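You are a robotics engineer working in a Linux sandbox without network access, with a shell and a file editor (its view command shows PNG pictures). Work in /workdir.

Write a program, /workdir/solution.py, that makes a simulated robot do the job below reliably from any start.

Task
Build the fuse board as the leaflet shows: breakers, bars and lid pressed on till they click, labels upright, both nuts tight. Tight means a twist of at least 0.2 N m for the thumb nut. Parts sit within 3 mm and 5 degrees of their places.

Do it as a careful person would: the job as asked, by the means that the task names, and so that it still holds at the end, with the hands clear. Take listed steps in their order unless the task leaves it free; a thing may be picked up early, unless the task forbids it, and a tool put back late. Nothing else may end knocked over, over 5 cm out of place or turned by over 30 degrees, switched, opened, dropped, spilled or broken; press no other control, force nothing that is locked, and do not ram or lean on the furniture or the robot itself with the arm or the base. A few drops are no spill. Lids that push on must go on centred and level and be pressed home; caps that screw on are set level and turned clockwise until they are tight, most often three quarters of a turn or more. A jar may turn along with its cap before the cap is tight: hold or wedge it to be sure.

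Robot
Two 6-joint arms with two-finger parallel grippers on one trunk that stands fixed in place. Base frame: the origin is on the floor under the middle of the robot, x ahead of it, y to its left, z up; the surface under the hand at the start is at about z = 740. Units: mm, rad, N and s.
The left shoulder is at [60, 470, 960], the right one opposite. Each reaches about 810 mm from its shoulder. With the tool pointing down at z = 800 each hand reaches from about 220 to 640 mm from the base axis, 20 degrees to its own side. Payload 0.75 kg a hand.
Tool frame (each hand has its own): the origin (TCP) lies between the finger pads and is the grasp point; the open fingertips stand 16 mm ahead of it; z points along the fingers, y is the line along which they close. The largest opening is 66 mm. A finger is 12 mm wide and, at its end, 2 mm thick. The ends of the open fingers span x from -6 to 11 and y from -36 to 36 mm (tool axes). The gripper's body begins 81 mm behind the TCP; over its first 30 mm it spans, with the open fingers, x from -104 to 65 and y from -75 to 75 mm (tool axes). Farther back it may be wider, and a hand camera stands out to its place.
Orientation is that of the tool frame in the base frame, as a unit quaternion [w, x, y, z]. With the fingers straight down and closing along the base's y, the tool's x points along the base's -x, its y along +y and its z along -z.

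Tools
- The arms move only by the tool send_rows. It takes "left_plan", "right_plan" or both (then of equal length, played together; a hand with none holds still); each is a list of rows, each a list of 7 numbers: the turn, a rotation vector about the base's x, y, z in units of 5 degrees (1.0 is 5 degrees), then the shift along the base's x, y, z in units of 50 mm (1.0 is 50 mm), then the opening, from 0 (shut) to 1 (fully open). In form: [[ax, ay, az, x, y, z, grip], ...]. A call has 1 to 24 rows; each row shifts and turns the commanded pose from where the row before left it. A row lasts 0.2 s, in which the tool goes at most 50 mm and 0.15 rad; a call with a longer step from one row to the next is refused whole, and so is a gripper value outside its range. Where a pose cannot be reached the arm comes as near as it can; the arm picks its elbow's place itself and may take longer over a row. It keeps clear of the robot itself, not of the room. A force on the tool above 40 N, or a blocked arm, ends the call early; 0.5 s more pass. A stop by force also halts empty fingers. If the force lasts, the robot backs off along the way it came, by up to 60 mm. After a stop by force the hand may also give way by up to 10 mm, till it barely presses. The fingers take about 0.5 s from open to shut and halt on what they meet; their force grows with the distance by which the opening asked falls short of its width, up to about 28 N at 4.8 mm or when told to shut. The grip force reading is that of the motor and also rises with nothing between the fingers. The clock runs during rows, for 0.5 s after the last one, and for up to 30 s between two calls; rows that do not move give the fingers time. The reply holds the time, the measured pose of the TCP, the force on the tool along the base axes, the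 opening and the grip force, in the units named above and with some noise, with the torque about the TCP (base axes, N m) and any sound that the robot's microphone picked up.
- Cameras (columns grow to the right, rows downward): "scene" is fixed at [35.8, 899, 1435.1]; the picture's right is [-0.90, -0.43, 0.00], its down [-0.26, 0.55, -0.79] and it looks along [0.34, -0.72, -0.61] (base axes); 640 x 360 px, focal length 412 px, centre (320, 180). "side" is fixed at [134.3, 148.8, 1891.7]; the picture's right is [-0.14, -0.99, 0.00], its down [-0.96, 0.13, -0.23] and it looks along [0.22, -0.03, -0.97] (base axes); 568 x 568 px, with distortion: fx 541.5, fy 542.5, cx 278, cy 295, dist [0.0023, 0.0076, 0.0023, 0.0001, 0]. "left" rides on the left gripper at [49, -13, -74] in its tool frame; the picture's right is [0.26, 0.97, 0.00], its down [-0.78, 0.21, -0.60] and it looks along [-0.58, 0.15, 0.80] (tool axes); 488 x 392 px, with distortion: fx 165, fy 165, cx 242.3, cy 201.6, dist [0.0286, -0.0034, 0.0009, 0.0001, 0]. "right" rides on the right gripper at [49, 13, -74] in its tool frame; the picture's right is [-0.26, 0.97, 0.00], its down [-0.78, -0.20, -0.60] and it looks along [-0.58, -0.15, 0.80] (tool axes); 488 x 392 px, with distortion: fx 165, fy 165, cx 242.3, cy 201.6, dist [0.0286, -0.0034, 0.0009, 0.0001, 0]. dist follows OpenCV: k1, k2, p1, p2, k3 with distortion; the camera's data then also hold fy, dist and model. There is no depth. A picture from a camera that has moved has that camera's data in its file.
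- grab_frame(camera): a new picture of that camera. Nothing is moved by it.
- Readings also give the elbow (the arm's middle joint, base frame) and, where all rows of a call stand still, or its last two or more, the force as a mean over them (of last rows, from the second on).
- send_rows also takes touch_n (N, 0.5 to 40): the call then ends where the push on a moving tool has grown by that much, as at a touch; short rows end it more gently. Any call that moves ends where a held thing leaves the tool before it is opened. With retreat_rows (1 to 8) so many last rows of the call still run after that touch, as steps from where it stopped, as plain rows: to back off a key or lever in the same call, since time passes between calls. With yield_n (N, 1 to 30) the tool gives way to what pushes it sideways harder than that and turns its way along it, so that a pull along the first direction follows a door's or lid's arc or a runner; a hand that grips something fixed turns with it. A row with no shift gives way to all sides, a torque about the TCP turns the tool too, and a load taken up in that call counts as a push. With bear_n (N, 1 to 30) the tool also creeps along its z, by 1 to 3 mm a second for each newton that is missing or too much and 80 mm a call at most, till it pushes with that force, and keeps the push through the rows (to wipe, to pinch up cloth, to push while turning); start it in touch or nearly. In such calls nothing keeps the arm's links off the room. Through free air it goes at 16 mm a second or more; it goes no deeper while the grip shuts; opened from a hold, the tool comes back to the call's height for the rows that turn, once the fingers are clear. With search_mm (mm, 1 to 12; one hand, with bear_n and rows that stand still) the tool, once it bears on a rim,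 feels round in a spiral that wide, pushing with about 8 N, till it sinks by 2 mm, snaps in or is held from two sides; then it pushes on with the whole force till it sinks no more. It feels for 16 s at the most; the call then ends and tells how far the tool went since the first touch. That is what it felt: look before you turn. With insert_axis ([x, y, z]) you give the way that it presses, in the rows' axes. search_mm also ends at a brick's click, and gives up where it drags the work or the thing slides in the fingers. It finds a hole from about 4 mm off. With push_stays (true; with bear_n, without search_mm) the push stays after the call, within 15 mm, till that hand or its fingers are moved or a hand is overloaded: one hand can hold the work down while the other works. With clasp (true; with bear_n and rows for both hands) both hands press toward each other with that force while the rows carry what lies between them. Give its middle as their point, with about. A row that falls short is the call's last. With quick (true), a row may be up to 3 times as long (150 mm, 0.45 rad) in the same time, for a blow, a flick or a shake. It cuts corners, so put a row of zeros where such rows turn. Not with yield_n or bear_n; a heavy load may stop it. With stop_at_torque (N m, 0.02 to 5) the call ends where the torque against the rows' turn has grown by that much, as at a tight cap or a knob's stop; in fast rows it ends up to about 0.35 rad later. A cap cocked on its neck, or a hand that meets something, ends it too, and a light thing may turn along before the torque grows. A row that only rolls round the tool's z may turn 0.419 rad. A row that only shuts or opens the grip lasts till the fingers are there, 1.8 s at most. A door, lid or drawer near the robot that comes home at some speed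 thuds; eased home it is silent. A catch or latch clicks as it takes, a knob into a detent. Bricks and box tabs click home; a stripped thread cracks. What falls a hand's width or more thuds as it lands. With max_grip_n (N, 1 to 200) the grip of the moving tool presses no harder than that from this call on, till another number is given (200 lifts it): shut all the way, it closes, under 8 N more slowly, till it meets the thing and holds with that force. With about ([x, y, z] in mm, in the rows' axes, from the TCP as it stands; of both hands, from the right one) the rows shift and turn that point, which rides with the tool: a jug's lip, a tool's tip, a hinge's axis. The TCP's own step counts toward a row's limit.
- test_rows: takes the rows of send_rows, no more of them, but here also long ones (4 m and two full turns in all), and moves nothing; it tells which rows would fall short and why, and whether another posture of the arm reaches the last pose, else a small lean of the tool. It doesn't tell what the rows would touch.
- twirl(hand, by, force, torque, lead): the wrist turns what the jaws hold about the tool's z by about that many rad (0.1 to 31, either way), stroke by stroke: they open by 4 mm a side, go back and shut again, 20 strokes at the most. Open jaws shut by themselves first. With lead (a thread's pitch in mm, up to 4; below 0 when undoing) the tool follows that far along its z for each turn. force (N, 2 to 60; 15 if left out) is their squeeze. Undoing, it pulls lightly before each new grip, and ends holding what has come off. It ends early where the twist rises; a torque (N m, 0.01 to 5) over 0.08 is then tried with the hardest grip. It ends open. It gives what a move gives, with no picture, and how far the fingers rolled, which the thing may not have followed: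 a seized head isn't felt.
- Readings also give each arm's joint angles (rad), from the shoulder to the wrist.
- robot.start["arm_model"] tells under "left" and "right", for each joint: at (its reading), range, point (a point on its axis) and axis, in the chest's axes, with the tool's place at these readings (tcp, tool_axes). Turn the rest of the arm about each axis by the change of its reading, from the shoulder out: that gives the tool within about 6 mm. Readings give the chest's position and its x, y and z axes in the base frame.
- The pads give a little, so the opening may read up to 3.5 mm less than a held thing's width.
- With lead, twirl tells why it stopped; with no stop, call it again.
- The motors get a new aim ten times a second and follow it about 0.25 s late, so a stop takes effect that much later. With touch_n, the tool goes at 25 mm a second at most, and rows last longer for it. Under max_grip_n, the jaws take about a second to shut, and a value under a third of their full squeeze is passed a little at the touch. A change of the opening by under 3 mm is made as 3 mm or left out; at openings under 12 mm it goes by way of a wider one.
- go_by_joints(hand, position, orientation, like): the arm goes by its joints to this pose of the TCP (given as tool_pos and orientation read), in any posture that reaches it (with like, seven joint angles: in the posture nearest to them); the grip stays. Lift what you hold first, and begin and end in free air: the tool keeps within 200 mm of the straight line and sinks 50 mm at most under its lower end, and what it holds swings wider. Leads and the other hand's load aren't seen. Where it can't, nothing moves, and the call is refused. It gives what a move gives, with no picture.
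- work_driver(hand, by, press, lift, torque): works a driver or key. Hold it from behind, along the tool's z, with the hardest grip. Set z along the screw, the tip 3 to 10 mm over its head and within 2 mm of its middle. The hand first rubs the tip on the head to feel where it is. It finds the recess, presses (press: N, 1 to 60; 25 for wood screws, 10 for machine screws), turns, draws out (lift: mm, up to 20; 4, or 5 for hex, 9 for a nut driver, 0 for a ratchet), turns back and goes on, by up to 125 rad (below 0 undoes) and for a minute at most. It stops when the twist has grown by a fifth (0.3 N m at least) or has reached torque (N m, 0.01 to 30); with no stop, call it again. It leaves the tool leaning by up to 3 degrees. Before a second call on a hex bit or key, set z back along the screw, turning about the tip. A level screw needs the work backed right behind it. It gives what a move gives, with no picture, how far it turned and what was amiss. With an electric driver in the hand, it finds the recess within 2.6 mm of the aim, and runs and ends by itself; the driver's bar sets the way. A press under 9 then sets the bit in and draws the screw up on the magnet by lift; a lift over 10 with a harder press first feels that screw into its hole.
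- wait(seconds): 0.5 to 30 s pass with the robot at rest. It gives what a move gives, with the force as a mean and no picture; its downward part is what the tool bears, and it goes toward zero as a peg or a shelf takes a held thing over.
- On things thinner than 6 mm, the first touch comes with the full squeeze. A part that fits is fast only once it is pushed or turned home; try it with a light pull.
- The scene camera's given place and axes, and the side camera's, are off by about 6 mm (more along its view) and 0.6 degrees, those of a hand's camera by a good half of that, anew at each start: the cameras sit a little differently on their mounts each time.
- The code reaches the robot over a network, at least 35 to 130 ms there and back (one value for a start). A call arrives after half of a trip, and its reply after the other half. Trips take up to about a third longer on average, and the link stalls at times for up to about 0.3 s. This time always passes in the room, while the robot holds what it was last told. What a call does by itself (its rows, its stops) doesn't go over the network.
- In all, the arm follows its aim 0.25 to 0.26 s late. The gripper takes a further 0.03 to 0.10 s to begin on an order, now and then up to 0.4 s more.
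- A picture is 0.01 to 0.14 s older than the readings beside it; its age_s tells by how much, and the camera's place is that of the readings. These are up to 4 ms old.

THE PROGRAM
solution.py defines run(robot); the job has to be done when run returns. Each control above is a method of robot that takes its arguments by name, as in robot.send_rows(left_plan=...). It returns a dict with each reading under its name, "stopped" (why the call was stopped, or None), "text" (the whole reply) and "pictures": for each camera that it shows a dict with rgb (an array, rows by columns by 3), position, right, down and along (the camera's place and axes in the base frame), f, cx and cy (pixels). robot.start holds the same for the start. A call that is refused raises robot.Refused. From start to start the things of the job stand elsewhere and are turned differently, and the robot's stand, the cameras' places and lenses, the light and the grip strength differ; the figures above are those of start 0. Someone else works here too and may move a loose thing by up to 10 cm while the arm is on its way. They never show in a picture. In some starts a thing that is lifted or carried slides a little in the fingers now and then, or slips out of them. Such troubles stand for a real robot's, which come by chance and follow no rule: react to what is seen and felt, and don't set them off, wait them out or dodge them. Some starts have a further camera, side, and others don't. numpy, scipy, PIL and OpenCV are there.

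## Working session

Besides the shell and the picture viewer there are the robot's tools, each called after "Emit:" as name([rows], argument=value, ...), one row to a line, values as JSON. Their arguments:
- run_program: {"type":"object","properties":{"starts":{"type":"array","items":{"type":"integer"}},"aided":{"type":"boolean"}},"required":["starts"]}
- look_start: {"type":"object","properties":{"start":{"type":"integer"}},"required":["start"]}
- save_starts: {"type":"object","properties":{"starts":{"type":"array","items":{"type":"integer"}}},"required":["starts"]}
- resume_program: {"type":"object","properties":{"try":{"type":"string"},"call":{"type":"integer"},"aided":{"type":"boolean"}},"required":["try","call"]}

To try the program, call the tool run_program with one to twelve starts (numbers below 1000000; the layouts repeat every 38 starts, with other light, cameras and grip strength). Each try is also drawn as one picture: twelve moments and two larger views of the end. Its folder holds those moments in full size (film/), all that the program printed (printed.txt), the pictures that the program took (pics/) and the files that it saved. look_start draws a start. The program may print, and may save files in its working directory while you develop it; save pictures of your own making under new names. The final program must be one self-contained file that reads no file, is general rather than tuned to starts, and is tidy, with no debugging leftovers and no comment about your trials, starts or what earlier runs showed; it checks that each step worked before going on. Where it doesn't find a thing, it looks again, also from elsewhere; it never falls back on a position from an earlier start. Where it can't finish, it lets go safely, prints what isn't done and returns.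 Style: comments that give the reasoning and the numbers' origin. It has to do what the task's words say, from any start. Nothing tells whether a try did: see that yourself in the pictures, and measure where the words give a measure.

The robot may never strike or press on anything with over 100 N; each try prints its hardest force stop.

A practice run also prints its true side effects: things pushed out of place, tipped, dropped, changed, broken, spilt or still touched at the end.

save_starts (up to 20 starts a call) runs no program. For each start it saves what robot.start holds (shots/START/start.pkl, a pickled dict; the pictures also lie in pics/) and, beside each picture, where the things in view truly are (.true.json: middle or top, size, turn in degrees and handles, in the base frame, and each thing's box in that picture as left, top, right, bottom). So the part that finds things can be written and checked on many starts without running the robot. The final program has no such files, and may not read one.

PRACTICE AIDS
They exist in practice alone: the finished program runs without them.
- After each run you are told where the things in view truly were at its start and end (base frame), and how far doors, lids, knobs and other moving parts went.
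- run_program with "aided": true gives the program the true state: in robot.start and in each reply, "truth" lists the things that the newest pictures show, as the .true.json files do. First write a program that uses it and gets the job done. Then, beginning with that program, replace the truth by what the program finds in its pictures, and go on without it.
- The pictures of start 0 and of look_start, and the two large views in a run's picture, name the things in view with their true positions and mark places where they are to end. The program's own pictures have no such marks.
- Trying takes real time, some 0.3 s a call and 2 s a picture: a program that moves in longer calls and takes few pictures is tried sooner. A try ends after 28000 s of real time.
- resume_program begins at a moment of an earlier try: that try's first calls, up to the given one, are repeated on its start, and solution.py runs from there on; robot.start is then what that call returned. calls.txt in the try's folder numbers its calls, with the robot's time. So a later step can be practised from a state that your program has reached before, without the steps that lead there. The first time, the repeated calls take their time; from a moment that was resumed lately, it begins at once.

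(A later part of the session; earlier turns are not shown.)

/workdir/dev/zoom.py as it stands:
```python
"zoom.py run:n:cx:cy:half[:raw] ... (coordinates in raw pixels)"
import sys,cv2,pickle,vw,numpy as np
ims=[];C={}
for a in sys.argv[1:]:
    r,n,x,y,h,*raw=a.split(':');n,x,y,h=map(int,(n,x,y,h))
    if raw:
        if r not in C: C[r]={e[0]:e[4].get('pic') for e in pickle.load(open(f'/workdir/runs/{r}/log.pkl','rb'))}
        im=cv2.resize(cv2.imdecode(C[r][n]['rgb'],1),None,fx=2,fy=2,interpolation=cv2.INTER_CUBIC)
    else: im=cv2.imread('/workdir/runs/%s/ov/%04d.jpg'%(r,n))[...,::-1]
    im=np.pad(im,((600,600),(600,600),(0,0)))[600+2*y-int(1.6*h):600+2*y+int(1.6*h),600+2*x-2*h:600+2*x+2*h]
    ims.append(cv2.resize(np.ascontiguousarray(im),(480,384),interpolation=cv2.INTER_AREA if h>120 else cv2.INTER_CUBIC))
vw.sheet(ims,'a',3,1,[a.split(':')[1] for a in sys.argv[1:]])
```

```bash
cd /workdir; cat src/47_find.py src/48_room.py
```

```text
# ---------------------------------------------------------------- finding the parts

# How far a paint's hue strays, as a share of its brightness. Metals mirror their surroundings.
STRAY = np.array([{'mat': .02, 'smoke': .03, 'wood': .04, 'white': .03, 'grey': .03, 'steel': .04, 'brass': .09,
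                   'copper': .09}.get(name, .06) for name in PAINT], np.float32)
# The least and most brightness of a face that looks up and of one that doesn't, as shares of its paint's.
SHADES = np.log([[{'brass': (.4, 1.7), 'copper': (.55, 1.5), 'mat': (.55, 1.2), 'smoke': (.8, 1.15),
                   'black': (.4, 1.7)}.get(name, (.68, 1.3)) for name in PAINT],
                 [{'brass': (.3, 1.3), 'smoke': (.65, 1.05), 'black': (.25, 1.2)}.get(name, (.3, .95))
                  for name in PAINT]]).astype(np.float32)
# The ways in which a part can rest on the flat, as turns from upright.
UPRIGHT, ON_SIDE, ON_BACK = [np.eye(3)], [rot(X * np.pi / 2), rot(X * -np.pi / 2)], [rot(X * np.pi)]
ON_END = [rot(Y * np.pi / 2), rot(Y * -np.pi / 2)]
# A comb that has tipped over rests on its spine's edge and the tips of its teeth.
ON_TEETH = [rot(Y * 54 * DEG)]
RESTS = {'grommet': UPRIGHT + ON_END[:1], 'neutral': UPRIGHT + ON_END[:1], 'earth': UPRIGHT + ON_END[:1],
         'sleeve': UPRIGHT + ON_SIDE[:1], 'nut': UPRIGHT, 'cover': UPRIGHT, 'lid': UPRIGHT,
         'comb': UPRIGHT + ON_END[1:] + ON_TEETH, **{kind: UPRIGHT + ON_SIDE for kind in MODULES}}
# And those that a part only comes to by a fall.
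MISHAPS = {'grommet': ON_SIDE[:1], 'neutral': ON_SIDE[:1] + ON_BACK, 'earth': ON_SIDE[:1] + ON_BACK, 'sleeve': [],
           'nut': ON_SIDE[:1], 'cover': [], 'lid': ON_END[:1], 'comb': ON_BACK, **{kind: ON_END for kind in MODULES}}
# The paint by which each kind is first picked out.
TELLTALE = {'grommet': 'black', 'neutral': 'blue', 'earth': 'green', 'sleeve': 'black', 'nut': 'brass',
            'comb': 'copper', 'cover': 'white', 'lid': 'smoke', **{k: sort[1] for k, sort in MODULES.items()}}
# Poses that look much like a part's true one: a module turned about, the comb off by a tooth, the lid off along.
HALF_TURN = pose(rot(Z * np.pi))
LOOK_ALIKES = {'comb': [pose(p=Y * y) for y in (-18, 18)], 'lid': [pose(p=Y * y) for y in (-10, 10)],
               **{kind: [HALF_TURN] for kind in MODULES if kind != 'blank'}}
# The large and plain come first, so that a small part isn't seen in a piece or a shadow of another.
TIERS = (['cover'], ['main', 'trip', 'orange', 'blue', 'green'], ['blank'], ['comb', 'neutral', 'earth'], ['nut'],
         ['grommet', 'sleeve'], ['lid'])
# A gain or loss in likelihood below this may come from a sliver at the edge of a picture.
CLEAR_GAIN = 100
# The doubt about a part that rests on level ground.
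RESTING = spreads((3, 3, 0.3), (0.5, 0.5, 5))
# A true find mostly shows over 0.6 of its edges, a false one under 0.5. Less is put up with at last.
BARS = 0.6, 0.52, 0.4


def edge_share(part, agreement):
    """The share of a part's edges that was found. Those of the clear lid are faint, so it is given more."""
    share = agreement[1] / (agreement[0] + 10)
    return share / 2 + 0.35 if part.kind == 'lid' else share


class Relief:
    """The height of the table and of some things on it, on a grid of 1 mm that reaches from trunk to leaflet."""

    def __init__(self, things):
        self.corner = np.array([-440, -640])
        self.map = np.full((760, 1320), MAT[2][0], np.float32)
        pieces = [place(thing.T, corners) for thing in things
                  for corners, solid in zip(thing.shape.corners, thing.shape.solid) if solid]
        for corners in sorted(pieces, key=lambda corners: corners[:, 2].max()):
            outline = cv2.convexHull(((corners[:, :2] - self.corner)[:, ::-1] * 16).astype(np.int32))
            cv2.fillConvexPoly(self.map, outline, corners[:, 2].max(), cv2.LINE_4, 4)

    def cells(self, points):
        return tuple(np.clip(points[..., k] - self.corner[k] + 0.5, 0, self.map.shape[k] - 1).astype(np.int32)
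                     for k in (0, 1))

    def under(self, points):
        return self.map[self.cells(points)]

    def footing(self, shape, poses):
        """Points on a shape and the ground under them, 2 mm inward: a part may lie right beside a step."""
        points = place(poses, shape.skin)
        return points, self.under(points + 2 * unit((place(poses, shape.middle)[..., None, :] - points) * (1, 1, 0)))

    def level(self, shape, poses):
        return np.ptp(self.footing(shape, poses)[1], axis=-1) < 1

    def settle(self, shape, rests, poses):
        """Poses let down till the shape touches. On level ground it also falls into the nearest way of resting."""
        ups = np.array(rests)[:, 2]
        up = np.einsum('kij,kj->ki', poses[:, :3, :3], ups[(poses[:, 2, :3] @ ups.T).argmax(1)])
        turn = unit(np.cross(up, Z)) * (np.arccos(np.clip(up[:, 2], -1, 1)) * self.level(shape, poses))[:, None]
        poses = nudged(poses @ pose(p=shape.middle), np.c_[0 * turn, turn]) @ pose(p=-shape.middle)
        points, ground = self.footing(shape, poses)
        return shifted(poses, Z * (ground - points[..., 2]).max(-1)[:, None])


def pixel_worth(depth):
    """A close view tells more than a far one, but far less than its many pixels would have it."""
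    return np.minimum(depth / 250, 1) ** 1.5


class Evidence:
    """For every second pixel of a view: the log likelihood of each paint, on a face that looks up or not."""

    def __init__(self, view):
        self.view, self.layers = view, {}
        grid = np.stack(np.meshgrid(np.arange(0, view.width, 2), np.arange(0, view.height, 2)), -1)
        self.columns, self.slopes = grid.shape[1], view.slopes(grid)
        self.pixels = view.image[::2, ::2].reshape(-1, 3)
        self.burnt = (view.raw[::2, ::2].max(2) > 245).ravel()
        self.likely = np.stack([self.likelihood(paint, k) for k, paint in enumerate(RGB)], 1)
        # What lies beyond the known things may have any colour, and so may a nut's side, which mirrors the ground.
        self.likely[:, [COLOUR['none'], COLOUR['mirror']]] = -1
        self.bare = self.likely[:, COLOUR['smoke']].copy()
        # The lid lets half of the light through.
        self.over_wood = self.likelihood(RGB[COLOUR['smoke']] + (RGB[COLOUR['wood']] - RGB[COLOUR['mat']]) / 2,
                                         COLOUR['smoke'])

    def likelihood(self, paint, k):
        along, bright = self.pixels @ unit(paint), norm(self.pixels, axis=1)
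        stray = (STRAY[k] + 0.1 * self.burnt).astype(np.float32)
        hue = (bright ** 2 - along ** 2) / (2.5 + stray * bright) ** 2
        shade = np.log((along + 1) / norm(paint))
        low, high = SHADES[:, k, :1], SHADES[:, k, 1:]
        beyond = (np.maximum(low - shade, 0) + np.maximum(shade - high, 0)) / 0.15
        # A paint that strays further claims each colour less. A few pixels fit nothing: glints, print, edges.
        return np.log(np.exp(-0.5 * (hue + beyond ** 2)) * (0.04 / stray) + 0.04)

    def layer(self, thing, T):
        """The pixels that a thing covers at a pose in the camera's frame, with its depth and paint at each."""
        depth, who, colour, normal = trace([(thing, T)], self.slopes)
        hit = np.flatnonzero(who == 0)
        return hit, depth[hit], colour[hit] + len(RGB) * (normal[hit] @ self.view.T[2, :3] < 0.7)

    def explain(self, things):
        """Notes the depth of the known things and how well their paints fit, pixel by pixel."""
        count = len(self.slopes)
        self.depth, paint = np.full(count, np.inf, np.float32), np.zeros(count, int)
        for thing, T in self.view.cast_of(things):
            if thing not in self.layers or np.abs(self.layers[thing][0] - T).max() > 0.002:
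                self.layers[thing] = T, *self.layer(thing, T)
            _, hit, depth, paints = self.layers[thing]
            nearer = depth < self.depth[hit]
            self.depth[hit[nearer]], paint[hit[nearer]] = depth[nearer], paints[nearer]
            if thing.kind == 'table':
                self.likely[:, COLOUR['smoke']] = np.where(paint == COLOUR['wood'], self.over_wood, self.bare)
        self.fits = self.likely.reshape(-1, count)[paint, np.arange(count)]

    def judge(self, thing):
        """How much better the picture is explained with a part than without, and the area that it shows; then
        both for its telltale paint alone."""
        hit, depth, paints = self.layer(thing, inv(self.view.T) @ thing.T)
        worth = 4 * pixel_worth(depth) * (depth < self.depth[hit] + 1)
        better = worth * (self.likely.reshape(-1, len(self.fits))[paints, hit] - self.fits[hit])
        telling = paints % len(RGB) == COLOUR[TELLTALE[thing.kind]]
        return better.sum(), worth.sum(), better @ telling, worth @ telling

    def weigh(self, shape, poses):
        """The same for a shape at many poses, roughly: from the spots on its faces."""
        T = (inv(self.view.T) @ poses).astype(np.float32)
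        gain, shown = np.zeros((2, len(T)))
        middle = place(T, shape.middle)
        reach = shape.radius * self.view.f[0] / np.maximum(middle[:, 2], 1)
        some = np.flatnonzero((middle[:, 2] > 10) & self.view.shows(self.view.pixels(middle), -1.5 * reach))
        T, turns = T[some], T[some, :3, :3].swapaxes(1, 2)
        spots = shape.spots.astype(np.float32) @ turns + T[:, None, :3, 3]
        slant = -dot(shape.facing.astype(np.float32) @ turns, spots)
        which, spot = np.nonzero((slant > 0) & (spots[..., 2] > 10))
        spots, slant = spots[which, spot], slant[which, spot]
        pixels = self.view.pixels(spots)
        inside = self.view.shows(pixels, 1.5)
        u, v = (pixels / 2 + 0.5).astype(int).T * inside
        index = v * self.columns + u
        area = (shape.areas[spot] * slant * self.view.f[0] ** 2 / spots[:, 2] ** 3
                * (inside & (spots[:, 2] < self.depth[index] + 3)))
        aside = (poses[some, 2, :3] @ shape.facing.T)[which, spot] < 0.7
        better = self.likely[aside.astype(int), shape.tints[spot], index] - self.fits[index]
        worth = area * pixel_worth(spots[:, 2])
        gain[some], shown[some] = np.bincount(which, worth * better, len(T)), np.bincount(which, worth, len(T))
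        return gain, shown

    def seeds(self, colour, count):
        """Rays through pixels that this paint fits better than the known things do, and where they meet those."""
        better = self.likely[:, COLOUR[colour]].max(0) - self.fits
        better = cv2.erode(better.reshape(-1, self.columns), np.ones((2, 2))).ravel()
        some = np.flatnonzero((better > 1) & np.isfinite(self.depth) & (self.depth > 95))
        some = dice.permutation(some)[:count]
        rays = np.c_[self.slopes[some], np.ones(len(some))] @ self.view.T[:3, :3].T
        return rays, self.view.T[2, 3] + rays[:, 2] * self.depth[some]


class Search:
    """Seeks parts in some views by their paint, among the things that are known."""

    def __init__(self, scene, evidence, fallen=False):
        self.scene, self.evidence, self.relief = scene, evidence, Relief(scene.built)
        self.rests = {kind: RESTS[kind] + MISHAPS[kind] * fallen for kind in RESTS}

    def explain(self, things):
        for e in self.evidence:
            e.explain(things)

    def weigh(self, kind, poses):
        return sum(np.array(e.weigh(SHAPES[kind], poses)) for e in self.evidence)

    def judge(self, thing):
        return sum(np.array(e.judge(thing)) for e in self.evidence)

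    def trials(self, kind, count):
        """Resting poses that put a spot of the kind's telltale paint on a pixel of that paint."""
        shape, poses = SHAPES[kind], [np.zeros((0, 4, 4))]
        marks = shape.spots[shape.tints == COLOUR[TELLTALE[kind]]]
        for e in self.evidence:
            rays, grounds = e.seeds(TELLTALE[kind], count)
            if not len(rays):
                continue
            rays, grounds = (np.repeat(a, min(count // len(a), 30), 0) for a in (rays, grounds))
            R = spin(2, dice.uniform(0, 7, len(rays))) @ dice.choice(self.rests[kind], len(rays))
            T = pose(R, Z * (np.clip(grounds, -8, 80) - (R @ shape.hull.T)[:, 2].min(1))[:, None])
            mark, eye = place(T, dice.choice(marks, len(rays))[:, None])[:, 0], e.view.T[:3, 3]
            poses.append(shifted(T, eye + rays * ((mark[:, 2] - eye[2]) / rays[:, 2])[:, None] - mark))
        poses = np.vstack(poses)
        x, y, _ = place(poses, shape.middle).T
        return poses[(x > TABLE[0][0] - 10) & (x < 240) & (y > TABLE[1][0]) & (y < TABLE[1][1])]

    def polish(self, kind, poses):
        """The resting pose near the given ones that explains the pictures best."""
        shape, rests = SHAPES[kind], self.rests[kind]
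        centre, back = pose(p=shape.middle), pose(p=-shape.middle)

        def settle(middles):
            return self.relief.settle(shape, rests, middles @ back) @ centre

        def score(middles):
            # Of two poses that fit alike, the one that tips less is the likelier.
            gain, shown = self.weigh(kind, middles @ back)
            return gain - 0.15 * shown * np.arccos(np.clip(middles[:, 2, :3] @ np.array(rests)[:, 2].T, -1, 1)).min(1)

        tip, step = min(10, 300 / shape.radius), 3 + shape.radius / 15
        middles = climb(score, settle(poses @ centre), spreads((step, step, 0), (tip, tip, 14)), 3, 10, 14, settle)
        return climb(score, middles[:30], spreads((2.5, 2.5, 0), (tip, tip, 5)), 4, 5, 20, settle)[0] @ back

    def offers(self, kind, places):
        """Poses for a part of this kind at so many likely places."""
        shape, found = SHAPES[kind], []
        poses = self.trials(kind, 2000 // (len(self.evidence) + 1) + 400)
        if len(poses):
            poses = poses[np.argsort(-self.weigh(kind, poses)[0])]
        for _ in range(places):
            if not len(poses):
                break
            near = norm(place(poses - poses[0], shape.middle), axis=1) < max(0.55 * shape.radius, 24)
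            # Each way of resting is tried by itself, or the first to fit well would crowd out a better one.
            rest = (poses[:, 2, :3] @ np.array(self.rests[kind])[:, 2].T).argmax(1)
            found += [Thing(kind, self.polish(kind, poses[near & (rest == k)][:40])) for k in np.unique(rest[near])]
            poses = poses[~near]
        return found

    def mark(self, thing):
        """How good a find is, or zero if it is none. A clean fit counts for more than a wide one."""
        gain, shown, telling, painted = self.judge(thing)
        if gain < max(0.5 * shown, CLEAR_GAIN) or telling < 0.3 * painted or self.overlaps(thing.shape, thing.T):
            return 0
        return gain * np.sqrt(gain / shown)

    def overlaps(self, shape, T):
        """Whether a shape at T would reach deep into another thing, or lie under one."""
        core = place(T, shape.middle + 0.6 * (shape.spots - shape.middle))
        above = place(T, shape.middle) + np.outer(np.arange(0, 40, 2), Z)
        return any((thing.shape.outside(place(inv(thing.T), points)) < 0).mean() > most
                   for thing in self.scene.things for points, most in ((core, 0.15), (above, 0)))

    def likeliest(self, part):
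        """A part's pose, or a look-alike of it if that fits the paints better; the edges fit both."""
        poses = [part.T] + [part.T @ slip for slip in LOOK_ALIKES.get(part.kind, [])]
        return max(poses, key=lambda T: self.judge(Thing(part.kind, T))[0])

    def take(self, part, T, least):
        """Puts a part at a pose found by its paint and makes that exact by its edges, if those are there."""
        belief, level = self.scene.belief, self.relief.level(part.shape, T)
        part.local, part.parent = T, self.scene.bench
        for _ in range(3):
            belief.admit(part, RESTING if level else spreads(3, 8))
            edges = belief.fit([e.view for e in self.evidence], self.scene.things, [part], 8, 4)
            T, part.local = part.local, self.likeliest(part)
            if np.allclose(T, part.local):
                break
        belief.loosen(part, spreads((1, 1, 0.2), (0.3, 0.3, 2)) if level else spreads(2, 3))
        if edge_share(part, sum(e.agreement(part) for e in edges)) < least:
            part.local = None
        return part.local is not None

    def find(self, parts, bars=BARS):
        """Places those of the lost parts that the pictures show."""
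        for kinds, least in itertools.product(TIERS, bars):
            waiting = [part for part in parts if part.kind in kinds and part.local is None]
            if not waiting:
                continue
            self.explain(self.scene.things)
            offers = []
            for kind in sorted({part.kind for part in waiting}):
                offers += self.offers(kind, 1 + sum(TELLTALE[part.kind] == TELLTALE[kind] for part in waiting))
            for mark, offer in sorted(((self.mark(o), o) for o in offers), key=lambda entry: -entry[0]):
                part = next((part for part in waiting if part.kind == offer.kind and part.local is None), None)
                # The board has paint and edges of all sorts, so a find on it has to fit better.
                bar = least + 0.12 * (self.relief.under(offer.middle) > 1)
                if part and mark and self.mark(offer) > 0.5 * mark and self.take(part, offer.T, bar):
                    self.explain(self.scene.things)


# ---------------------------------------------------------------- room for the hand

def gripper_balls():
    """Balls that fill the gripper: middle in the tool's frame, radius, and the finger (1, -1) that carries it."""
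    finger = [(17, 14.5, -48, 11), (10, 16, -70, 12), (-10, 16, -70, 12)]
    for z in (15.5, 12, 8, 3, -3, -10, -18, -26, -35, -45, -55):
        back, front, inner, outer = (np.interp(-z, (-15.75, 35, 57), ends) for ends in
                                     ((-2.35, -20.7, -28.5), (7.55, 17.8, 18), (0, 5, 6.5), (1.4, 23.1, 24)))
        r = min(int((15.75 - z) / 12), 4)
        finger += [(x, y, z, r) for x in np.linspace(back + r, front - r, int((front - back) / (6 + 2 * r)) + 2)
                   for y in (inner + r, outer - r)]
    rail = [(x, y, -96, 15) for x in (-10, 10) for y in range(-60, 61, 20)]
    camera = [ball for side in (1, -1) for ball in ((54, 14 * side, -82, 17), (32, 10 * side, -95, 15))]
    # Across from the camera a box of 42 x 42 x 23 mm stands out on a bracket, tilted by 25 degrees.
    body = [(-87.4 - 0.9 * a, y, -115 + 0.42 * a, 14) for a in (-13, 0, 13) for y in (-13, 0, 13)]
    body += [(-50, 0, -140, 20), (0, 0, -140, 38), (0, 0, -200, 45)]
    balls = np.array([(x, side * y, z, r, side) for x, y, z, r in finger for side in (1, -1)]
                     + [(*ball, 0) for ball in rail + camera + body], np.float32)
    return balls[:, :3], balls[:, 3].astype(np.int32), balls[:, 4]


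BALLS, RADII, CARRIERS = gripper_balls()
# The jaws open by at least this much more than what they hold: twice the error of a move on either side.
PLAY = 6
# The room that a hand may have to spare, in steps.
SPARES = 0, 2, 4, 7


def balls_at(opening):
    return BALLS + np.multiply.outer(np.multiply.outer(opening, CARRIERS / 2), Y).astype(np.float32)


class Room(Relief):
    """A relief with copies in which all things have grown sideways by 0 to 60 mm."""

    def __init__(self, things):
        super().__init__(things)
        self.grown = np.empty((61, *self.map.shape), np.uint8)
        self.grown[0] = np.clip(self.map + 10.5, 0, 255)
        for k in range(60):
            # Crosses and squares by turns add up to an octagon.
            kernel = cv2.getStructuringElement(cv2.MORPH_RECT if k % 2 else cv2.MORPH_CROSS, (3, 3))
            self.grown[k + 1] = cv2.dilate(self.grown[k], kernel)

    def headroom(self, points, radii, spare):
        """How far the lowest of some balls is above whatever is under it or within spare mm of that."""
        return (points[..., 2] - radii + 10 - self.grown[(radii + spare, *self.cells(points))]).min(-1)

    def leeway(self, T, openings):
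        """For hands at many poses: how many of the steps of spare room each has. None means that it collides."""
        steps = np.zeros(len(T), int)
        for first in range(0, len(T), 1000):
            some = np.arange(first, min(first + 1000, len(T)))
            points = place(T[some].astype(np.float32), balls_at(openings[some]))
            for spare in SPARES:
                free = self.headroom(points, RADII, spare) > 0.3
                some, points = some[free], points[free]
                steps[some] += 1
        return steps
```

```bash
cd /workdir; grep -n "nut" runs/016_start116/out.txt | awk -F: '{print $2 $3}' | awk '$1<735' | cut -c1-260 | grep -v "take nut False" | head -30
```

```text
  23 base [-627.5  -47.6 -752.5] grommet [-246, 127, 9] t16 | grommet [-185, 170, 12] t0 | grommet [-238, 8, 9] t34 | neutral [-132, 165, 7] t89 | earth [-243, -216, 4] t70 | main [-240, -297, 15] t97 | trip [-169, -187, 18] t90 | orange [48, -264, 39] t1 | bl
  72 == slide housing [-95.7  43.6   0. ] t 150 [('blank', array([   6.5, -422.8,    4.7])), ('sleeve', array([ 127.6, -422. ,   -0. ])), ('nut', array([-170.6, -417.1,    0.4]))]
 355     take nut True [-186.2 -442.1    4.6] 31/36 gain 395/224 [-0.6 -8.5  0.2][ 0.1 -0.   2.3]
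 732 == nut t 1231 wall 1705 wait 1576 pics 154
 732  pick nut right cost 17 at [-106.  -457.2    0.4] tilt 1 w 25 pad [ 0.   0.  10.5] lean 9 > 8 to [-211.7  -66.2    0. ] False
```

```bash
cd /workdir; awk '$1>=23 && $1<=112' runs/016_start116/out.txt | grep -v "line err" | cut -c1-900 | grep -v "take .* False" | head -70; awk '$1>=350 && $1<=357' runs/016_start116/out.txt | cut -c1-200
```

```text
  23    look r fixed 0.62 hand [-0.  -0.3 -0.3]  
  23     take sleeve True [ 127.6 -422.    -0. ] 26/29 gain 337/224 [-2.8  0.7 -0. ][-0.  -0.  -2.6]
  23 base [-627.5  -47.6 -752.5] grommet [-246, 127, 9] t16 | grommet [-185, 170, 12] t0 | grommet [-238, 8, 9] t34 | neutral [-132, 165, 7] t89 | earth [-243, -216, 4] t70 | main [-240, -297, 15] t97 | trip [-169, -187, 18] t90 | orange [48, -264, 39] t1 | blue [48, -204, 38] t0 | blue [-62, -363, 38] t0 | green [-62, -274, 38] t0 | green [-62, -319, 38] t0 | blank [7, -422, 4] t80 | comb [-139, 10, 13] t0 | sleeve [-136, -327, 20] t0 | sleeve [128, -422, 0] t90 | cover [69, 375, 23] t0 | nut [-222, -401, 9] t1 | nut [-170, -416, 0] t0 | lid [-194, 349, 12] t0
  23  pick grommet left cost 0 at [-246.3  127.4    9. ] tilt 16 w 13 pad [ 0.   0.  13.5] lean 1 > 15 to [-151.1  223.1    0. ] False
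  26    look l fixed 0.69 hand [-1.1 -0.   2.5] grommet 54/64 moved [-0.4  0.4 -1. ][-0.6 -1.9 -0.6] 
  29     holds 11.9 32.8
  29   put
  31    look l fixed 0.62 hand [ 0.   0.6 -0.4] grommet 45/53 moved [ 0.3  0.7 -0.7][-0.4  0.3 -0. ] 
  31     hold [-0.4  0.1  0.2][0.3 0.2 0.2]  shade 1.08
  35  pick grommet left cost 0 at [-238.5    7.1    9.1] tilt 35 w 13 pad [ 0.   0.  13.5] lean 27 > 8 to [-188.5   84.4    0. ] False
  37    look l fixed 0.65 hand [ 1.2 -0.6 -0.5] grommet 58/65 moved [-0.6  1.3 -0. ][0.6 0.2 0.8] 
  41     holds 11.9 33.1
  41   put
  44    look l fixed 0.65 hand [-0.8 -1.  -0. ] grommet 50/64 moved [-0.8 -0.7  0.1][-0.2 -0.3 -0.4] 
  44     hold [-0.2  0.1 -0.1][0.5 0.  0.4]  shade 1.19
  48  pick earth right cost 0 at [-243.  -216.4    4.5] tilt 70 w 55 pad [ 0.  0. 22.] lean 16 > 8 to [-198.4  -83.     7. ] False
  51    look r fixed 0.63 hand [ 2.9  3.8 -0.1] earth 83/142 moved [-0.   0.7 -0.6][-0.8  2.6 -0.1] 
  55     holds 54.7 33.0
  55   put
  57    look r fixed 0.66 hand [-0.2  0.6  0.4] earth 68/129 moved [-0.3  1.1  2.2][-1.3 -0.6 -0.3] 
  57     hold [ 0.8  0.1 -1.8][-0.3 -1.3  0.4] refused [-1.3  0.1  1.5][0.9 9.9 0.5] 
  61  pick main right cost 0 at [-240.4 -297.3   16. ] tilt 96 w 44 pad [ 0.  -6.  58.5] lean 11 > 0 to [-149.1 -335.1   17.2] False
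  63    look r fixed 0.63 hand [1.1 0.6 0.4] main 224/266 moved [ 0.3 -0.5  0.1][0.  0.  0.1] 
  66     holds 44.6 32.6
  66   put
  68    look r fixed 0.63 hand [-0.5 -1.2 -1.1] main 193/239 moved [-0.8 -1.4 -0.8][0.  0.5 0. ] 
  68     hold [ 0.3 -0.1 -0.4][-0.2  0.1 -0.3]  
  72 == slide housing [-95.7  43.6   0. ] t 150 [('blank', array([   6.5, -422.8,    4.7])), ('sleeve', array([ 127.6, -422. ,   -0. ])), ('nut', array([-170.6, -417.1,    0.4]))]
  75    look l fixed 0.69 hand [ 0.1  1.3 -0.4]  
  80     pull [-7.3  3.3 -9. ] F [ 26.5 -13.5  -3.9] 17.6 mat [626.6  58.  751.8] yaw 1.0 housing [0.3 0.4 0. ][-0. -0. -0.]
  81     register 3 True 0.57 [-0.6  2.7 -0.1][-0.   0.  -0.4] [-1.1  0.   0. ][0.  0.  0.1]
  81    look l fixed 0.57 hand [-0.5  1.3 -0.2]  
  82     pull [-7.3  3.3 -9. ] F [ 26.2 -12.1  -4.5] 17.6 mat [613.2  64.5 752.2] yaw 1.5 housing [-1.6  2.1  0. ][-0. -0. -0.]
  83     register 3 True 0.55 [-0.6  4.  -0. ][-0.  -0.  -0.4] [ 0.1  0.  -0. ][ 0. -0.  0.]
  83    look l fixed 0.55 hand [-0.4  0.3 -0.2]  
  84     pull [-7.3  3.3 -9. ] F [ 24.4 -11.8  -5.4] 17.6 mat [597.8  72.6 752.2] yaw 2.0 housing [-2.   2.2 -0. ][-0.  -0.  -0.1]
  85     register 3 True 0.56 [-0.4  3.3 -0. ][-0.  -0.  -0.4] [ 0.1  0.  -0. ][ 0.  -0.   0.1]
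  85    look l fixed 0.55 hand [-0.6  0.4 -0.2]  
  86     pull [-7.3  3.2 -9. ] F [ 24.6 -11.7  -5.9] 17.6 mat [582.3  79.9 752.2] yaw 2.5 housing [-2.5  2.5 -0. ][ 0.  -0.  -0.2]
  87     register 3 True 0.55 [ 0.1  0.5 -0. ][ 0. -0. -0.] [ 0.1  0.  -0. ][ 0.  -0.   0.1]
  87    look l fixed 0.55 hand [-0.4  0.4 -0. ]  
  88     pull [-7.4  3.  -9. ] F [ 22.7 -11.2  -4.1] 17.6 mat [566.2  87.2 752.2] yaw 2.7 housing [-3.1  2.6 -0. ][ 0.  -0.  -0.3]
  89     register 3 True 0.53 [-1.1  6.9 -0. ][-0.  -0.  -0.8] [ 0.2  0.  -0. ][ 0. -0.  0.]
  89    look l fixed 0.54 hand [-0.4  0.2  0.2]  
  90     pull [-7.6  2.6 -9. ] F [23.4 -9.5 -3. ] 17.6 mat [551.5  94.1 752.2] yaw 3.6 housing [-3.6  2.7 -0.1][ 0.  -0.  -0.3]
  91     register 3 True 0.53 [-0.6  5.7 -0. ][ 0.  -0.  -0.7] [ 0.2  0.  -0. ][ 0. -0.  0.]
  91    look l fixed 0.54 hand [-0.5  0.4 -0.3]  
  95    look l fixed 0.70 hand [-0.2 -0.3  0.7]  
  95   revisit
  98    look r fixed 0.48 hand [ 0.9 -0.1  0.4]  
  98     take blank True [  46.2 -461.1   -0.1] 107/135 gain 7054/2152 [-2.1 -0.6  0.2][ 0.3  0.1 -1.2]
  98   revisit
 100    look r fixed 0.48 hand [-0.6  2.2 -1.1]  
 100     take sleeve True [ 178.8 -470.8   11.5] 35/44 gain 310/247 [ 0.6  0.9 -0. ][-0.1 -0.2 -1.2]
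 100   revisit
 102    look r fixed 0.48 hand [ 2.7 -1.5  2. ]  
 102   slid, left [-5.7 -1.3  0. ] yaw 4.3 housing [-4.4  2.8 -0.1][ 0.  -0.  -0.6] table [ 87.1 -50.4  -0.5][-0.  -0.  -3.5]
 102 == grommet t 205 wall 330 wait 267 pics 28
 102  pick grommet left cost 10 at [-190.1   86.3   11.1] tilt 0 w 13 pad [ 0.   0.  13.5] lean 0 > 0 to [-89.   73.7   6.9] True
 105    look l fixed 0.52 hand [ 0.3 -0.3 -0.1] grommet 63/75 moved [-1.6 -0.5 -0.1][ 0.1  0.1 -0.2] 
 108     holds 11.9 33.3
 110    look l fixed 0.64 hand [-0.3  0.7  0.1] grommet 50/62 moved [-0.3  0.8 -0.5][-0.3  0.3 -0.2]  part [ 0.7  1.3 42.3][-0.4  0.6  0. ]
 110     hold [0.1 0.  0.6][ 0.4 -0.4  0.1]  shade 1.19
 112    look l fixed 0.66 hand [-0.1 -0.   0.2] grommet 50/62 moved [-0.1 -0.1  0.1][-0.1  0.2 -0.1]  part [-0.5 -0.  33.9][-0.4  0.6  0.2]
 112     hold [-0.   0.   0.1][ 0.2 -0.1  0.1]  shade 1.17
 350     line err [ 0.9  2.2 -1.3] 
 351     line err [-0.2  0.  -3.9] 
 352     holds 16.6 32.6
 352   put
 355    look r fixed 0.62 hand [-1.4  1.2  0.7] orange 115/156 moved [-1.2  1.2  0.2][ 0.4  0.5 -0.2] 
 355     take nut False [-184.7 -462.7   -0.3] 5/6 gain 387/176 [0. 0. 0.][0. 0. 0.]
 355     take nut False [-186.4 -444.    -0.3] 4/11 gain 438/256 [0. 0. 0.][0. 0. 0.]
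 355     take nut False [-184.4 -456.3    4.4] 8/22 gain 290/168 [0. 0. 0.][0. 0. 0.]
 355     take nut True [-186.2 -442.1    4.6] 31/36 gain 395/224 [-0.6 -8.5  0.2][ 0.1 -0.   2.3]
 355     hold [-0.4  0.3  0.4][0.1 0.3 0.1]  
 356     line err [-0.5  1.1  2. ] 
```

```bash
cd /workdir; cat src/45_scene.py
```

```text
# ---------------------------------------------------------------- the scene

def first_gain(picture):
    """A guess at the gains that take out a camera's colour cast: the palest things in view are white."""
    pixels = np.asarray(picture['rgb'], float)[::3, ::3].reshape(-1, 3)
    pale = pixels.min(1)
    return RGB[COLOUR['white']] / np.median(pixels[pale >= np.percentile(pale, 96)], 0)


class Hand:
    """What is known of one hand: its pose, the place of its camera, its opening and what it holds."""

    def __init__(self, name, scene, start):
        self.name, self.tool = name, Tool(1 if name == 'right' else -1, scene.base)
        self.mount = Frame(inv(read_pose(start, name)) @ camera_pose(start['pictures'][name]), self.tool)
        self.opening, self.held, self.gain, self.pictures, self.seen_at = OPEN, None, None, 0, np.zeros(6)
        # The joints read 1 to 3 degrees off; the camera sits some 3 mm and 0.3 degrees off its drawn place.
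        scene.belief.admit(self.tool, np.repeat([2 * DEG, WANDER], 6))
        scene.belief.admit(self.mount, spreads((3, 2, 4), 0.35))

    def fingers(self):
        """Both blades, then the coarser parts of the gripper, which only serve to mask what they hide."""
        sides = [(side, pose(p=Y * side * self.opening / 2)) for side in (1, -1)]
        return ([Thing(('blade', side), T, self.tool, plain=False) for side, T in sides]
                + [Thing(('knuckle', side), T, self.tool, plain=False) for side, T in sides]
                + [Thing('palm', np.eye(4), self.tool, plain=False)])


class Part(Thing):
    """A part of the board. Its pose is None while it isn't found. It remembers the grasps that failed on it."""

    def __init__(self, kind):
        super().__init__(kind)
        self.seat, self.last, self.failed = None, None, []
        # For a grommet: how often it was found upside down.
        self.upsets = 0
        # For a nut: its turns on the stud, the signs that it is tight, and how often it was seen to be down.
        self.turns, self.signs, self.downs = None, 0, 0
        # The twists that were read while it turned; the joints' friction alone makes about 0.1 N m.
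        self.torques = [0.1]

    def lose(self):
        self.last, self.local = self.last if self.local is None else self.middle, None


class Scene:
    """All things in the mat's frame, whose origin lies under the middle of the housing."""

    def __init__(self, start):
        self.belief, self.bench = Belief(), Frame(np.eye(4))
        # The housing stands within the left arm's reach, on a level table whose top is at z = 740.
        self.base = Frame(pose(p=(-560, -90, -748)))
        self.belief.admit(self.base, spreads((45, 65, 3), (0.1, 0.1, 0.5)))
        self.mat, self.table, self.housing = (Thing(k, np.eye(4), self.bench) for k in ('mat', 'table', 'housing'))
        self.belief.admit(self.housing, spreads((1, 1, 0.1), (0.02, 0.02, 0.2)))
        self.belief.admit(self.table, spreads(0.01, 0.001))
        self.fixed, self.parts = [self.mat, self.table, self.housing], [Part(kind) for kind, _ in SEATS]
        # The leaflet stands behind the housing. It is only kept clear of, as is the robot's own trunk.
        self.leaflet = Thing('leaflet', pose(p=(165, -25, 0)), self.bench)
        self.hazards = [self.leaflet, Thing('trunk', np.eye(4), self.base)]
        self.hands, self.surveyed = {name: Hand(name, self, start) for name in ('left', 'right')}, False

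    @property
    def things(self):
        return self.fixed + [part for part in self.parts if part.local is not None]

    @property
    def loose(self):
        return [part for part in self.parts if part.local is not None and part.parent is self.bench]

    @property
    def beside_mat(self):
        return [part for part in self.loose if self.mat.shape.outside((part.middle * (1, 1, 0) - 4 * Z)[None])[0] > 0]

    @property
    def lost(self):
        return [part for part in self.parts if part.local is None]

    @property
    def built(self):
        return self.fixed + [part for part in self.parts if part.seat is not None]

    def share(self, edges):
        """How much of the edges of what is built was found; where little of them shows, it counts as a half."""
        shown, matched = sum(edges.agreement(thing) for thing in self.built)
        return (matched + 40) / (shown + 80)

    def merit(self, edges, places):
        """How well a picture is explained, in points of edge. Those of loose parts, whose places are less sure,
        count less. To have the base or the housing far from their former places costs up to 100."""
        built, loose = (sum(edges.agreement(thing)[1] for thing in things) for things in (self.built, self.loose))
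        jump = max(norm((frame.T - T)[:3, 3]) for frame, T in zip((self.base, self.housing), places))
        return built + 0.3 * loose - min(jump ** 2 / 2, 100) * self.surveyed

    # Three reasons for a picture to fit badly. Each adds to the doubt and returns the things to seek as one.

    def arm_misjudged(self, hand):
        self.belief.loosen(hand.tool, np.repeat([0.7 * DEG, 0], 6))
        self.belief.loosen(hand.mount, spreads(0.5, 0.1))
        self.belief.loosen(self.base, spreads((4, 4, 1), (0.03, 0.03, 0.2)))
        return self.built

    def mat_slid(self, hand):
        self.belief.loosen(hand.tool, np.repeat([0, 0.003], 6))
        self.belief.loosen(self.housing, spreads((1, 1, 0), (0, 0, 0.4)))
        for frame in self.base, self.table:
            self.belief.loosen(frame, spreads((10, 10, 0), (0, 0, 1.5)), np.zeros(3))
        return [thing for thing in self.built if thing is not self.table]

    def housing_slid(self, hand):
        self.belief.loosen(hand.tool, np.repeat([0, 0.003], 6))
        self.belief.loosen(self.housing, spreads((8, 8, 1), (0.7, 0.5, 4)))
        return [thing for thing in self.built if thing not in (self.mat, self.table)]

    def register(self, view, sought):
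        """Finds things that move as one in a picture, while they are still much in doubt. Tells how well."""
        belief, found = self.belief, []
        before = belief.memory()
        for attempt in range(4 if self.surveyed else 12):
            belief.recall(before)
            # The cover passes for the housing in a blurred picture, so the search starts from several places.
            if attempt:
                belief.apply(dice.multivariate_normal(belief.moved, belief.P, check_valid='ignore'))
            for step in (0.8, 0.25):
                belief.seek(view, self.things, sought, step)
            found.append((self.share(belief.fit([view], self.things, self.built, 4)[0]), belief.memory()))
            if found[-1][0] > 0.56:
                break
        share, after = max(found, key=lambda entry: entry[0])
        belief.recall(after if share > 0.42 else before)
        return share

    def see(self, hand, picture):
        """Corrects the hand and all things that its picture shows. Returns the edges that were sought.
        The camera's place is reckoned from the tool's reading, by which the arm is also steered."""
        belief, tool = self.belief, hand.tool
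        kept = 0.9 * np.exp(-norm(tool.q - hand.seen_at) / 0.5)
        belief.fade(tool, np.repeat([1, kept], 6), WANDER)
        tool.wander, hand.seen_at = tool.wander * kept, tool.q
        view = View(picture, hand.mount, first_gain(picture) if hand.gain is None else hand.gain, hand.fingers())
        sought = self.things
        if hand.pictures == 0:
            belief.seek(view, [], view.riders[:2], 1.2)
            belief.fit([view], [], view.riders[:2], 3)
        if hand.pictures < 4 and hand.held is None:
            sought += view.riders[:2]
        if belief.doubt(hand.mount, self.bench, place(view.T, Z * 200)) > 6:
            self.register(view, self.built)
        before, places = belief.memory(), (self.base.T, self.housing.T)
        edges = belief.fit([view], self.things, sought)[0]
        share = self.share(edges)
        # With all in place, half of the edges or more are found; in the first pictures, from afar, fewer.
        if share < (0.45 if self.surveyed else 0.3):
            readings = [(self.merit(edges, places), belief.memory(), edges)]
            for reason in (self.mat_slid, self.housing_slid) if self.surveyed else (self.arm_misjudged,):
                belief.recall(before)
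                if self.register(view, reason(hand)) > share + 0.11:
                    edges = belief.fit([view], self.things, sought)[0]
                    readings.append((self.merit(edges, places), belief.memory(), edges))
            _, after, edges = max(readings, key=lambda reading: reading[0])
            belief.recall(after)
        if hand.pictures < 4:
            hand.gain = self.true_gain(view)
            view.balance(hand.gain)
        if hand.pictures < 2:
            # The first pictures are taken from afar, where a wrong edge is easily matched.
            self.arm_misjudged(hand)
        hand.pictures += 1
        return edges

    def true_gain(self, view):
        """The gains that give the mat its known colour, averaged with those of the pictures before."""
        grid, _, colour, tones = view.render(self.things, 8)
        mat = colour == COLOUR['mat']
        if mat.sum() < 100:
            return view.gain
        return np.sqrt(view.gain * np.median(tones[mat] / (view.read(grid, view.raw)[mat] + 0.5), 0))
```

```bash
cd /workdir; cat src/30_sight.py | sed -n 95,286p; cat dev/reg.py | head -30; cat dev/ov.py
```

```text
    def slopes(self, pixels):
        """The rays through pixels, as x / z and y / z."""
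        K = np.array([[self.f[0], 0, self.centre[0]], [0, self.f[1], self.centre[1]], [0, 0, 1]])
        return cv2.undistortPoints(np.asarray(pixels, float).reshape(-1, 1, 2), K, self.dist)[:, 0]

    def shows(self, pixels, margin=3):
        u, v = pixels[..., 0], pixels[..., 1]
        return (u >= margin) & (v >= margin) & (u <= self.width - 1 - margin) & (v <= self.height - 1 - margin)

    def read(self, pixels, image=None):
        """Interpolated values at an array (rows, columns, 2) of pixels."""
        return cv2.remap(self.image if image is None else image, pixels.astype(np.float32), None,
                         cv2.INTER_LINEAR, borderMode=cv2.BORDER_REPLICATE)

    def cast_of(self, things):
        """(thing, pose in the camera's frame) for the riders and for those things whose place is known."""
        back = inv(self.T)
        return [(thing, back @ thing.T) for thing in [*things, *self.riders] if thing.local is not None]

    def render(self, things, stride):
        """Pixels of a grid, and the depth, colour and shaded tone that the things should have there."""
        grid = np.stack(np.meshgrid(np.arange(0, self.width, stride), np.arange(0, self.height, stride)), -1)
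        depth, _, colour, normal = trace(self.cast_of(things), self.slopes(grid))
        shape = grid.shape[:2]
        return grid, depth.reshape(shape), colour.reshape(shape), self.tones(colour, normal).reshape(*shape, 3)

    def tones(self, colour, normal):
        """Light comes from above: an upright face has about 0.55 of the brightness of a level one."""
        return RGB[colour] * (0.55 + 0.45 * np.clip(normal @ self.T[2, :3], -0.3, 1))[..., None]


def trace(cast, slopes):
    """Depth, index in the cast (-1 for none), colour and normal of what each ray meets first."""
    slopes = slopes.astype(np.float32)
    rays = np.c_[slopes, np.ones(len(slopes), np.float32)]
    depth = np.full(len(rays), np.inf, np.float32)
    who, colour = np.full(len(rays), -1), np.zeros(len(rays), int)
    normal = np.zeros((len(rays), 3), np.float32)
    for index, (thing, T) in enumerate(cast):
        shape = thing.shape
        corners = place(T, shape.boxes)
        flat = corners[..., :2] / np.maximum(corners[..., 2:], 0.1)
        low, high = flat.min(1), flat.max(1)
        ahead = corners[..., 2] > 0.1
        # A piece that reaches behind the camera may show anywhere, one wholly behind it nowhere.
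        low[~ahead.all(1)], high[~ahead.all(1)] = -9, 9
        low[~ahead.any(1)], high[~ahead.any(1)] = 9, -9
        near = np.flatnonzero(((slopes > low.min(0)) & (slopes < high.max(0))).all(1))
        x, y = slopes[near, :1], slopes[near, 1:]
        ray, piece = np.nonzero((x > low[:, 0]) & (x < high[:, 0]) & (y > low[:, 1]) & (y < high[:, 1]))
        ray = near[ray]
        normals = shape.planes[..., :3] @ T[:3, :3].T.astype(np.float32)
        offsets = normals @ T[:3, 3].astype(np.float32) - shape.planes[..., 3]
        for group, faces in ((shape.count[piece] <= 6, 6), (shape.count[piece] > 6, MOST_FACES)):
            r, p = ray[group], piece[group]
            if not len(r):
                continue
            rate = np.einsum('kfi,ki->kf', normals[p, :faces], rays[r])
            reach = offsets[p, :faces] / np.where(np.abs(rate) < 1e-9, 1e-9, rate)
            entry = np.where(rate < 0, reach, -np.inf)
            face, enter = entry.argmax(1), entry.max(1)
            hits = np.flatnonzero((enter < np.where(rate >= 0, reach, np.inf).min(1)) & (enter > 0)
                                  & (enter < depth[r]))
            hits = hits[np.argsort(-enter[hits])]       # the nearest hit is written last
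            r, p = r[hits], p[hits]
            depth[r], who[r], colour[r], normal[r] = enter[hits], index, shape.colour[p], normals[p, face[hits]]
    return depth, who, colour, normal


class Edges:
    """The points on the edges of the sought things that a view should show, and the step in colour at each."""

    def __init__(self, view, things, sought):
        self.view = view
        cast = view.cast_of(things)
        self.cast, self.poses = zip(*cast)
        found = [(np.zeros(0, int), np.zeros(0, int), np.zeros((0, 3)), np.zeros((0, 3)), np.zeros(0))]
        for index, (thing, T) in enumerate(cast):
            if thing not in sought:
                continue
            shape = thing.shape
            points, eye = place(T, shape.points), inv(T)[:3, 3] - shape.points
            front1, front2 = dot(shape.n1, eye) > 0, dot(shape.n2, eye) > 0
            along = shape.along @ T[:3, :3].T
            run = (along[:, :2] - points[:, :2] * along[:, 2:] / np.maximum(points[:, 2:], 1))
            span = norm(run, axis=1) * shape.lengths * view.f[0] / np.maximum(points[:, 2], 1)
            # Points closer than 2.5 px tell the same, so they are thinned, evenly by the golden ratio.
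            spaced = np.arange(len(span)) * 0.618034 % 1 < span / 2.5
            keep = np.flatnonzero(np.where(shape.smooth, front1 != front2, front1 | front2 | shape.hollow)
                                  & spaced & (points[:, 2] > 8) & view.shows(view.pixels(points)))
            found.append((np.full(len(keep), index), keep, points[keep], along[keep], span[keep]))
        who, sample, points, along, span = (np.concatenate(column) for column in zip(*found))
        slopes = points[:, :2] / points[:, 2:]
        across = unit(along[:, :2] - slopes * along[:, 2:])[:, ::-1] * (-1, 1)
        aside = across * 1.0 / view.f[0]
        depth, met, colour, normal = (a.reshape(3, len(who), *a.shape[1:]) for a in
                                      trace(cast, np.vstack([slopes, slopes - aside, slopes + aside])))
        tones = view.tones(colour[1:], normal[1:])[:, :, None] * GLEAMS[colour[1:], :, None]
        steps = tones[1] - tones[0]
        plain = np.array([t.plain for t in self.cast] + [True])[met[1:]]
        hidden = np.minimum(depth[1], depth[2]) < points[:, 2] * 0.85
        crease = (dot(normal[1], normal[2]) < 0.8) | (np.abs(np.minimum(depth[1], 9e3) - depth[2]) > 6)
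        # What lies behind all known things may have any colour, but is at least brighter than a black one.
        sure = (norm(steps[:, 0], axis=1) > 28) & ((met[1:] >= 0).all(0) | (colour[1:] == COLOUR['black']).any(0))
        sure &= (colour[1:] != COLOUR['mirror']).all(0)
        keep = ((depth[0] > points[:, 2] - 0.6) & ((met[1] == who) | (met[2] == who)) & (sure | crease)
                & (plain | (met[1:] == who)).all(0) & ~hidden)
        self.who, self.sample = who[keep], sample[keep]
        self.expected = (unit(steps) * sure[:, None, None])[keep].swapaxes(1, 2).astype(np.float32)
        self.sure = sure[keep]
        same = colour[1] == colour[2]
        self.trust = (np.where(same, np.where(sure, 0.5, 0.2), 1.0) * np.where(sure | same, 1, 0.4))[keep]
        self.local, self.heading = np.zeros((2, len(self.who), 3))
        for index in np.unique(self.who):
            mine, shape = self.who == index, self.cast[index].shape
            self.local[mine], self.heading[mine] = shape.points[self.sample[mine]], shape.along[self.sample[mine]]

    def now(self):
        """The points and their edges' directions in the camera's frame, at the present poses."""
        back = inv(self.view.T)
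        self.poses = [T if thing.local is None else back @ thing.T for thing, T in zip(self.cast, self.poses)]
        T = np.array(self.poses)[self.who]
        return (np.einsum('kij,kj->ki', T[:, :3, :3], self.local) + T[:, :3, 3],
                np.einsum('kij,kj->ki', T[:, :3, :3], self.heading))

    def aim(self):
        """Where the points should show, and the directions along and across their edges there."""
        points, along = self.now()
        start = self.view.pixels(points)
        tangent = unit(self.view.pixels(points + along * 0.2) - start)
        self.across = tangent[:, ::-1] * (-1, 1)
        return points, start, tangent

    def match(self, spread):
        """Looks across each edge, about spread px far, for the strongest near step of the right colour."""
        view = self.view
        _, start, tangent = self.aim()
        self.target, self.weight = start, np.zeros(len(start))
        if not len(start):
            return
        spread = np.broadcast_to(spread, len(start))[:, None]
        reach = np.ceil(1.3 * spread.max())
        offsets = np.arange(-reach - 1, reach + 1.1, 0.5)
        line = start[:, None] + offsets[:, None] * self.across[:, None]
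        profile = sum(view.read(line + tangent[:, None] * k) for k in (-1.2, 0, 1.2)) / 3
        change = profile[:, 2:] - profile[:, :-2]
        size = np.sqrt(dot(change, change))
        towards = (change @ self.expected).max(2)
        strength = np.where(self.sure[:, None], towards * np.clip(towards / (size + 1e-6), 0, 1) ** 2, size)
        # Steps count relative to the brightness, so that a dark edge can stand beside a bright one.
        level = np.sqrt(profile[:, 1:-1] @ np.full(3, 1 / 3) + 20) / 11
        middle, offsets = strength[:, 1:-1], offsets[2:-2]
        peak = ((middle >= strength[:, :-2]) & (middle > strength[:, 2:]) & view.shows(line[:, 2:-2], 1)
                & (np.abs(offsets) <= 1.4 * spread))
        merit = np.sqrt(np.clip(middle / level[:, 1:-1], 0, 30)) * np.exp(-0.5 * (offsets / spread) ** 2)
        best = np.where(peak, merit, 0).argmax(1)
        k = np.arange(len(best))
        left, top, right = strength[k, best], strength[k, best + 1], strength[k, best + 2]
        shift = offsets[best] + 0.25 * np.clip((left - right) / np.minimum(left - 2 * top + right, -1e-6), -1, 1)
        self.target = start + shift[:, None] * self.across
        # Grain makes steps of up to about 3 grey levels a pixel; from 10 on an edge is beyond doubt.
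        self.weight = self.trust * peak[k, best] * np.clip((top / level[k, best + 1] - 3) / 7, 0, 1)

    def errors(self):
        """Each point's distance in px from its match, and how a twist of its thing changes that."""
        points, T = self.now()[0], self.view.T
        pull = self.across * self.view.f
        pull = np.c_[pull, -dot(pull, points[:, :2]) / points[:, 2]] / points[:, 2:] @ T[:3, :3].T
        return (dot(self.view.pixels(points) - self.target, self.across),
                np.c_[pull, np.cross(place(T, points), pull)])

    def agreement(self, thing):
        """How much edge of a thing should show, and how much of it is found within about a pixel."""
        if not len(self.who) or thing not in self.cast or thing.local is None:
            return np.zeros(2)
        mine = self.who == self.cast.index(thing)
        return np.array([self.trust[mine].sum(),
                         self.weight[mine] @ np.exp(-0.5 * (self.errors()[0][mine] / 0.8) ** 2)])

    def contrast(self, moves, blur):
        """For each move of all points in the camera's frame: how well their steps show in the blurred picture."""
        view, points = self.view, self.aim()[0]
        some = np.flatnonzero(self.sure)
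        some = some[::len(some) // 260 + 1]
        soft = cv2.GaussianBlur(view.image, (0, 0), blur)
        pixels, aside = view.pixels(place(moves, points[some]).astype(np.float32)), self.across[some] * blur
        change = view.read(pixels + aside, soft) - view.read(pixels - aside, soft)
        towards = (change.swapaxes(0, 1) @ self.expected[some]).max(2).T
        clear = np.tanh(towards / 50) * (towards ** 2 / (dot(change, change) + 1))
        return (clear * view.shows(pixels)) @ self.trust[some] / max(self.trust[some].sum(), 1e-6)


import sys,pickle,os;sys.path[:0]=['/workdir/dev','/workdir']
import mk;globals().update(mk.load())
np.set_printoptions(precision=1,suppress=True,linewidth=220)
old=Scene.merit
def found(s,e,p):
    r=old(s,e,p);print('      found %.0f share %.2f'%(r,s.share(e)),gap(B,s.base.T)[:3],gap(H,s.housing.T)[:3]);return r
Scene.merit=found
for run in sys.argv[1:]:
    ns=sorted({int(l.split()[0]) for l in open(f'/workdir/runs/{run}/out.txt') if ' register ' in l})
    L={e[0]:e for e in pickle.load(open(f'/workdir/runs/{run}/log.pkl','rb'))}
    for n in ns[:30]:
        f=f'/workdir/runs/{run}/hold/{n}.pkl'
        if not os.path.exists(f): continue
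        s,name=pickle.load(open(f,'rb'));p=dict(L[n][4]['pic']);p['rgb']=cv2.imdecode(p['rgb'],1)
        h=s.hands[name];s.belief.loosen(h.held, spreads((0.7, 0.2, 0.7), (0.6, 1.2, 0.6)), PADS)
        B,H=s.base.T,s.housing.T;print(run,n,h.held.kind);s.see(h,p);print('   ->',gap(B,s.base.T)[:3],gap(H,s.housing.T)[:3])
import cv2,numpy as np
def overlay(view,edges=None,scale=2,gamma=.75,text=None,crop=None):
    im=(np.clip(view.raw*view.gain/255,0,1)**gamma*255).astype(np.uint8)
    x0,y0=0,0
    if crop is not None:
        x0,y0,x1,y1=[int(c) for c in crop];im=cv2.copyMakeBorder(im,400,400,400,400,cv2.BORDER_CONSTANT)[y0+400:y1+400,x0+400:x1+400]
    im=cv2.resize(im,None,fx=scale,fy=scale,interpolation=cv2.INTER_CUBIC)
    for e in ([] if edges is None else edges if isinstance(edges,list) else [edges]):
        if not len(e.who): continue
        px=e.aim()[1]
        ok=(e.weight*np.exp(-.5*(e.errors()[0]/.8)**2)>.3*e.trust) if hasattr(e,'weight') else np.ones(len(px),bool)
        for p,o in zip(px,ok):
            c=(int(round(((p[0]-x0+.5)*scale-.5)*16)),int(round(((p[1]-y0+.5)*scale-.5)*16)))
            cv2.circle(im,c,14,(0,255,255) if o else (255,0,255),-1,cv2.LINE_AA,4)
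    if text: cv2.putText(im,text,(4,im.shape[0]-8),0,.55,(255,255,0),2)
    return im
```

```bash
cd /workdir; ./py dev/zoom.py 016_start116:765:238:172:45 016_start116:748:243:160:45 016_start116:755:245:185:45 016_start116:841:241:137:45 016_start116:967:238:140:45 016_start116:788:240:170:45
```

```text
(no output)
```

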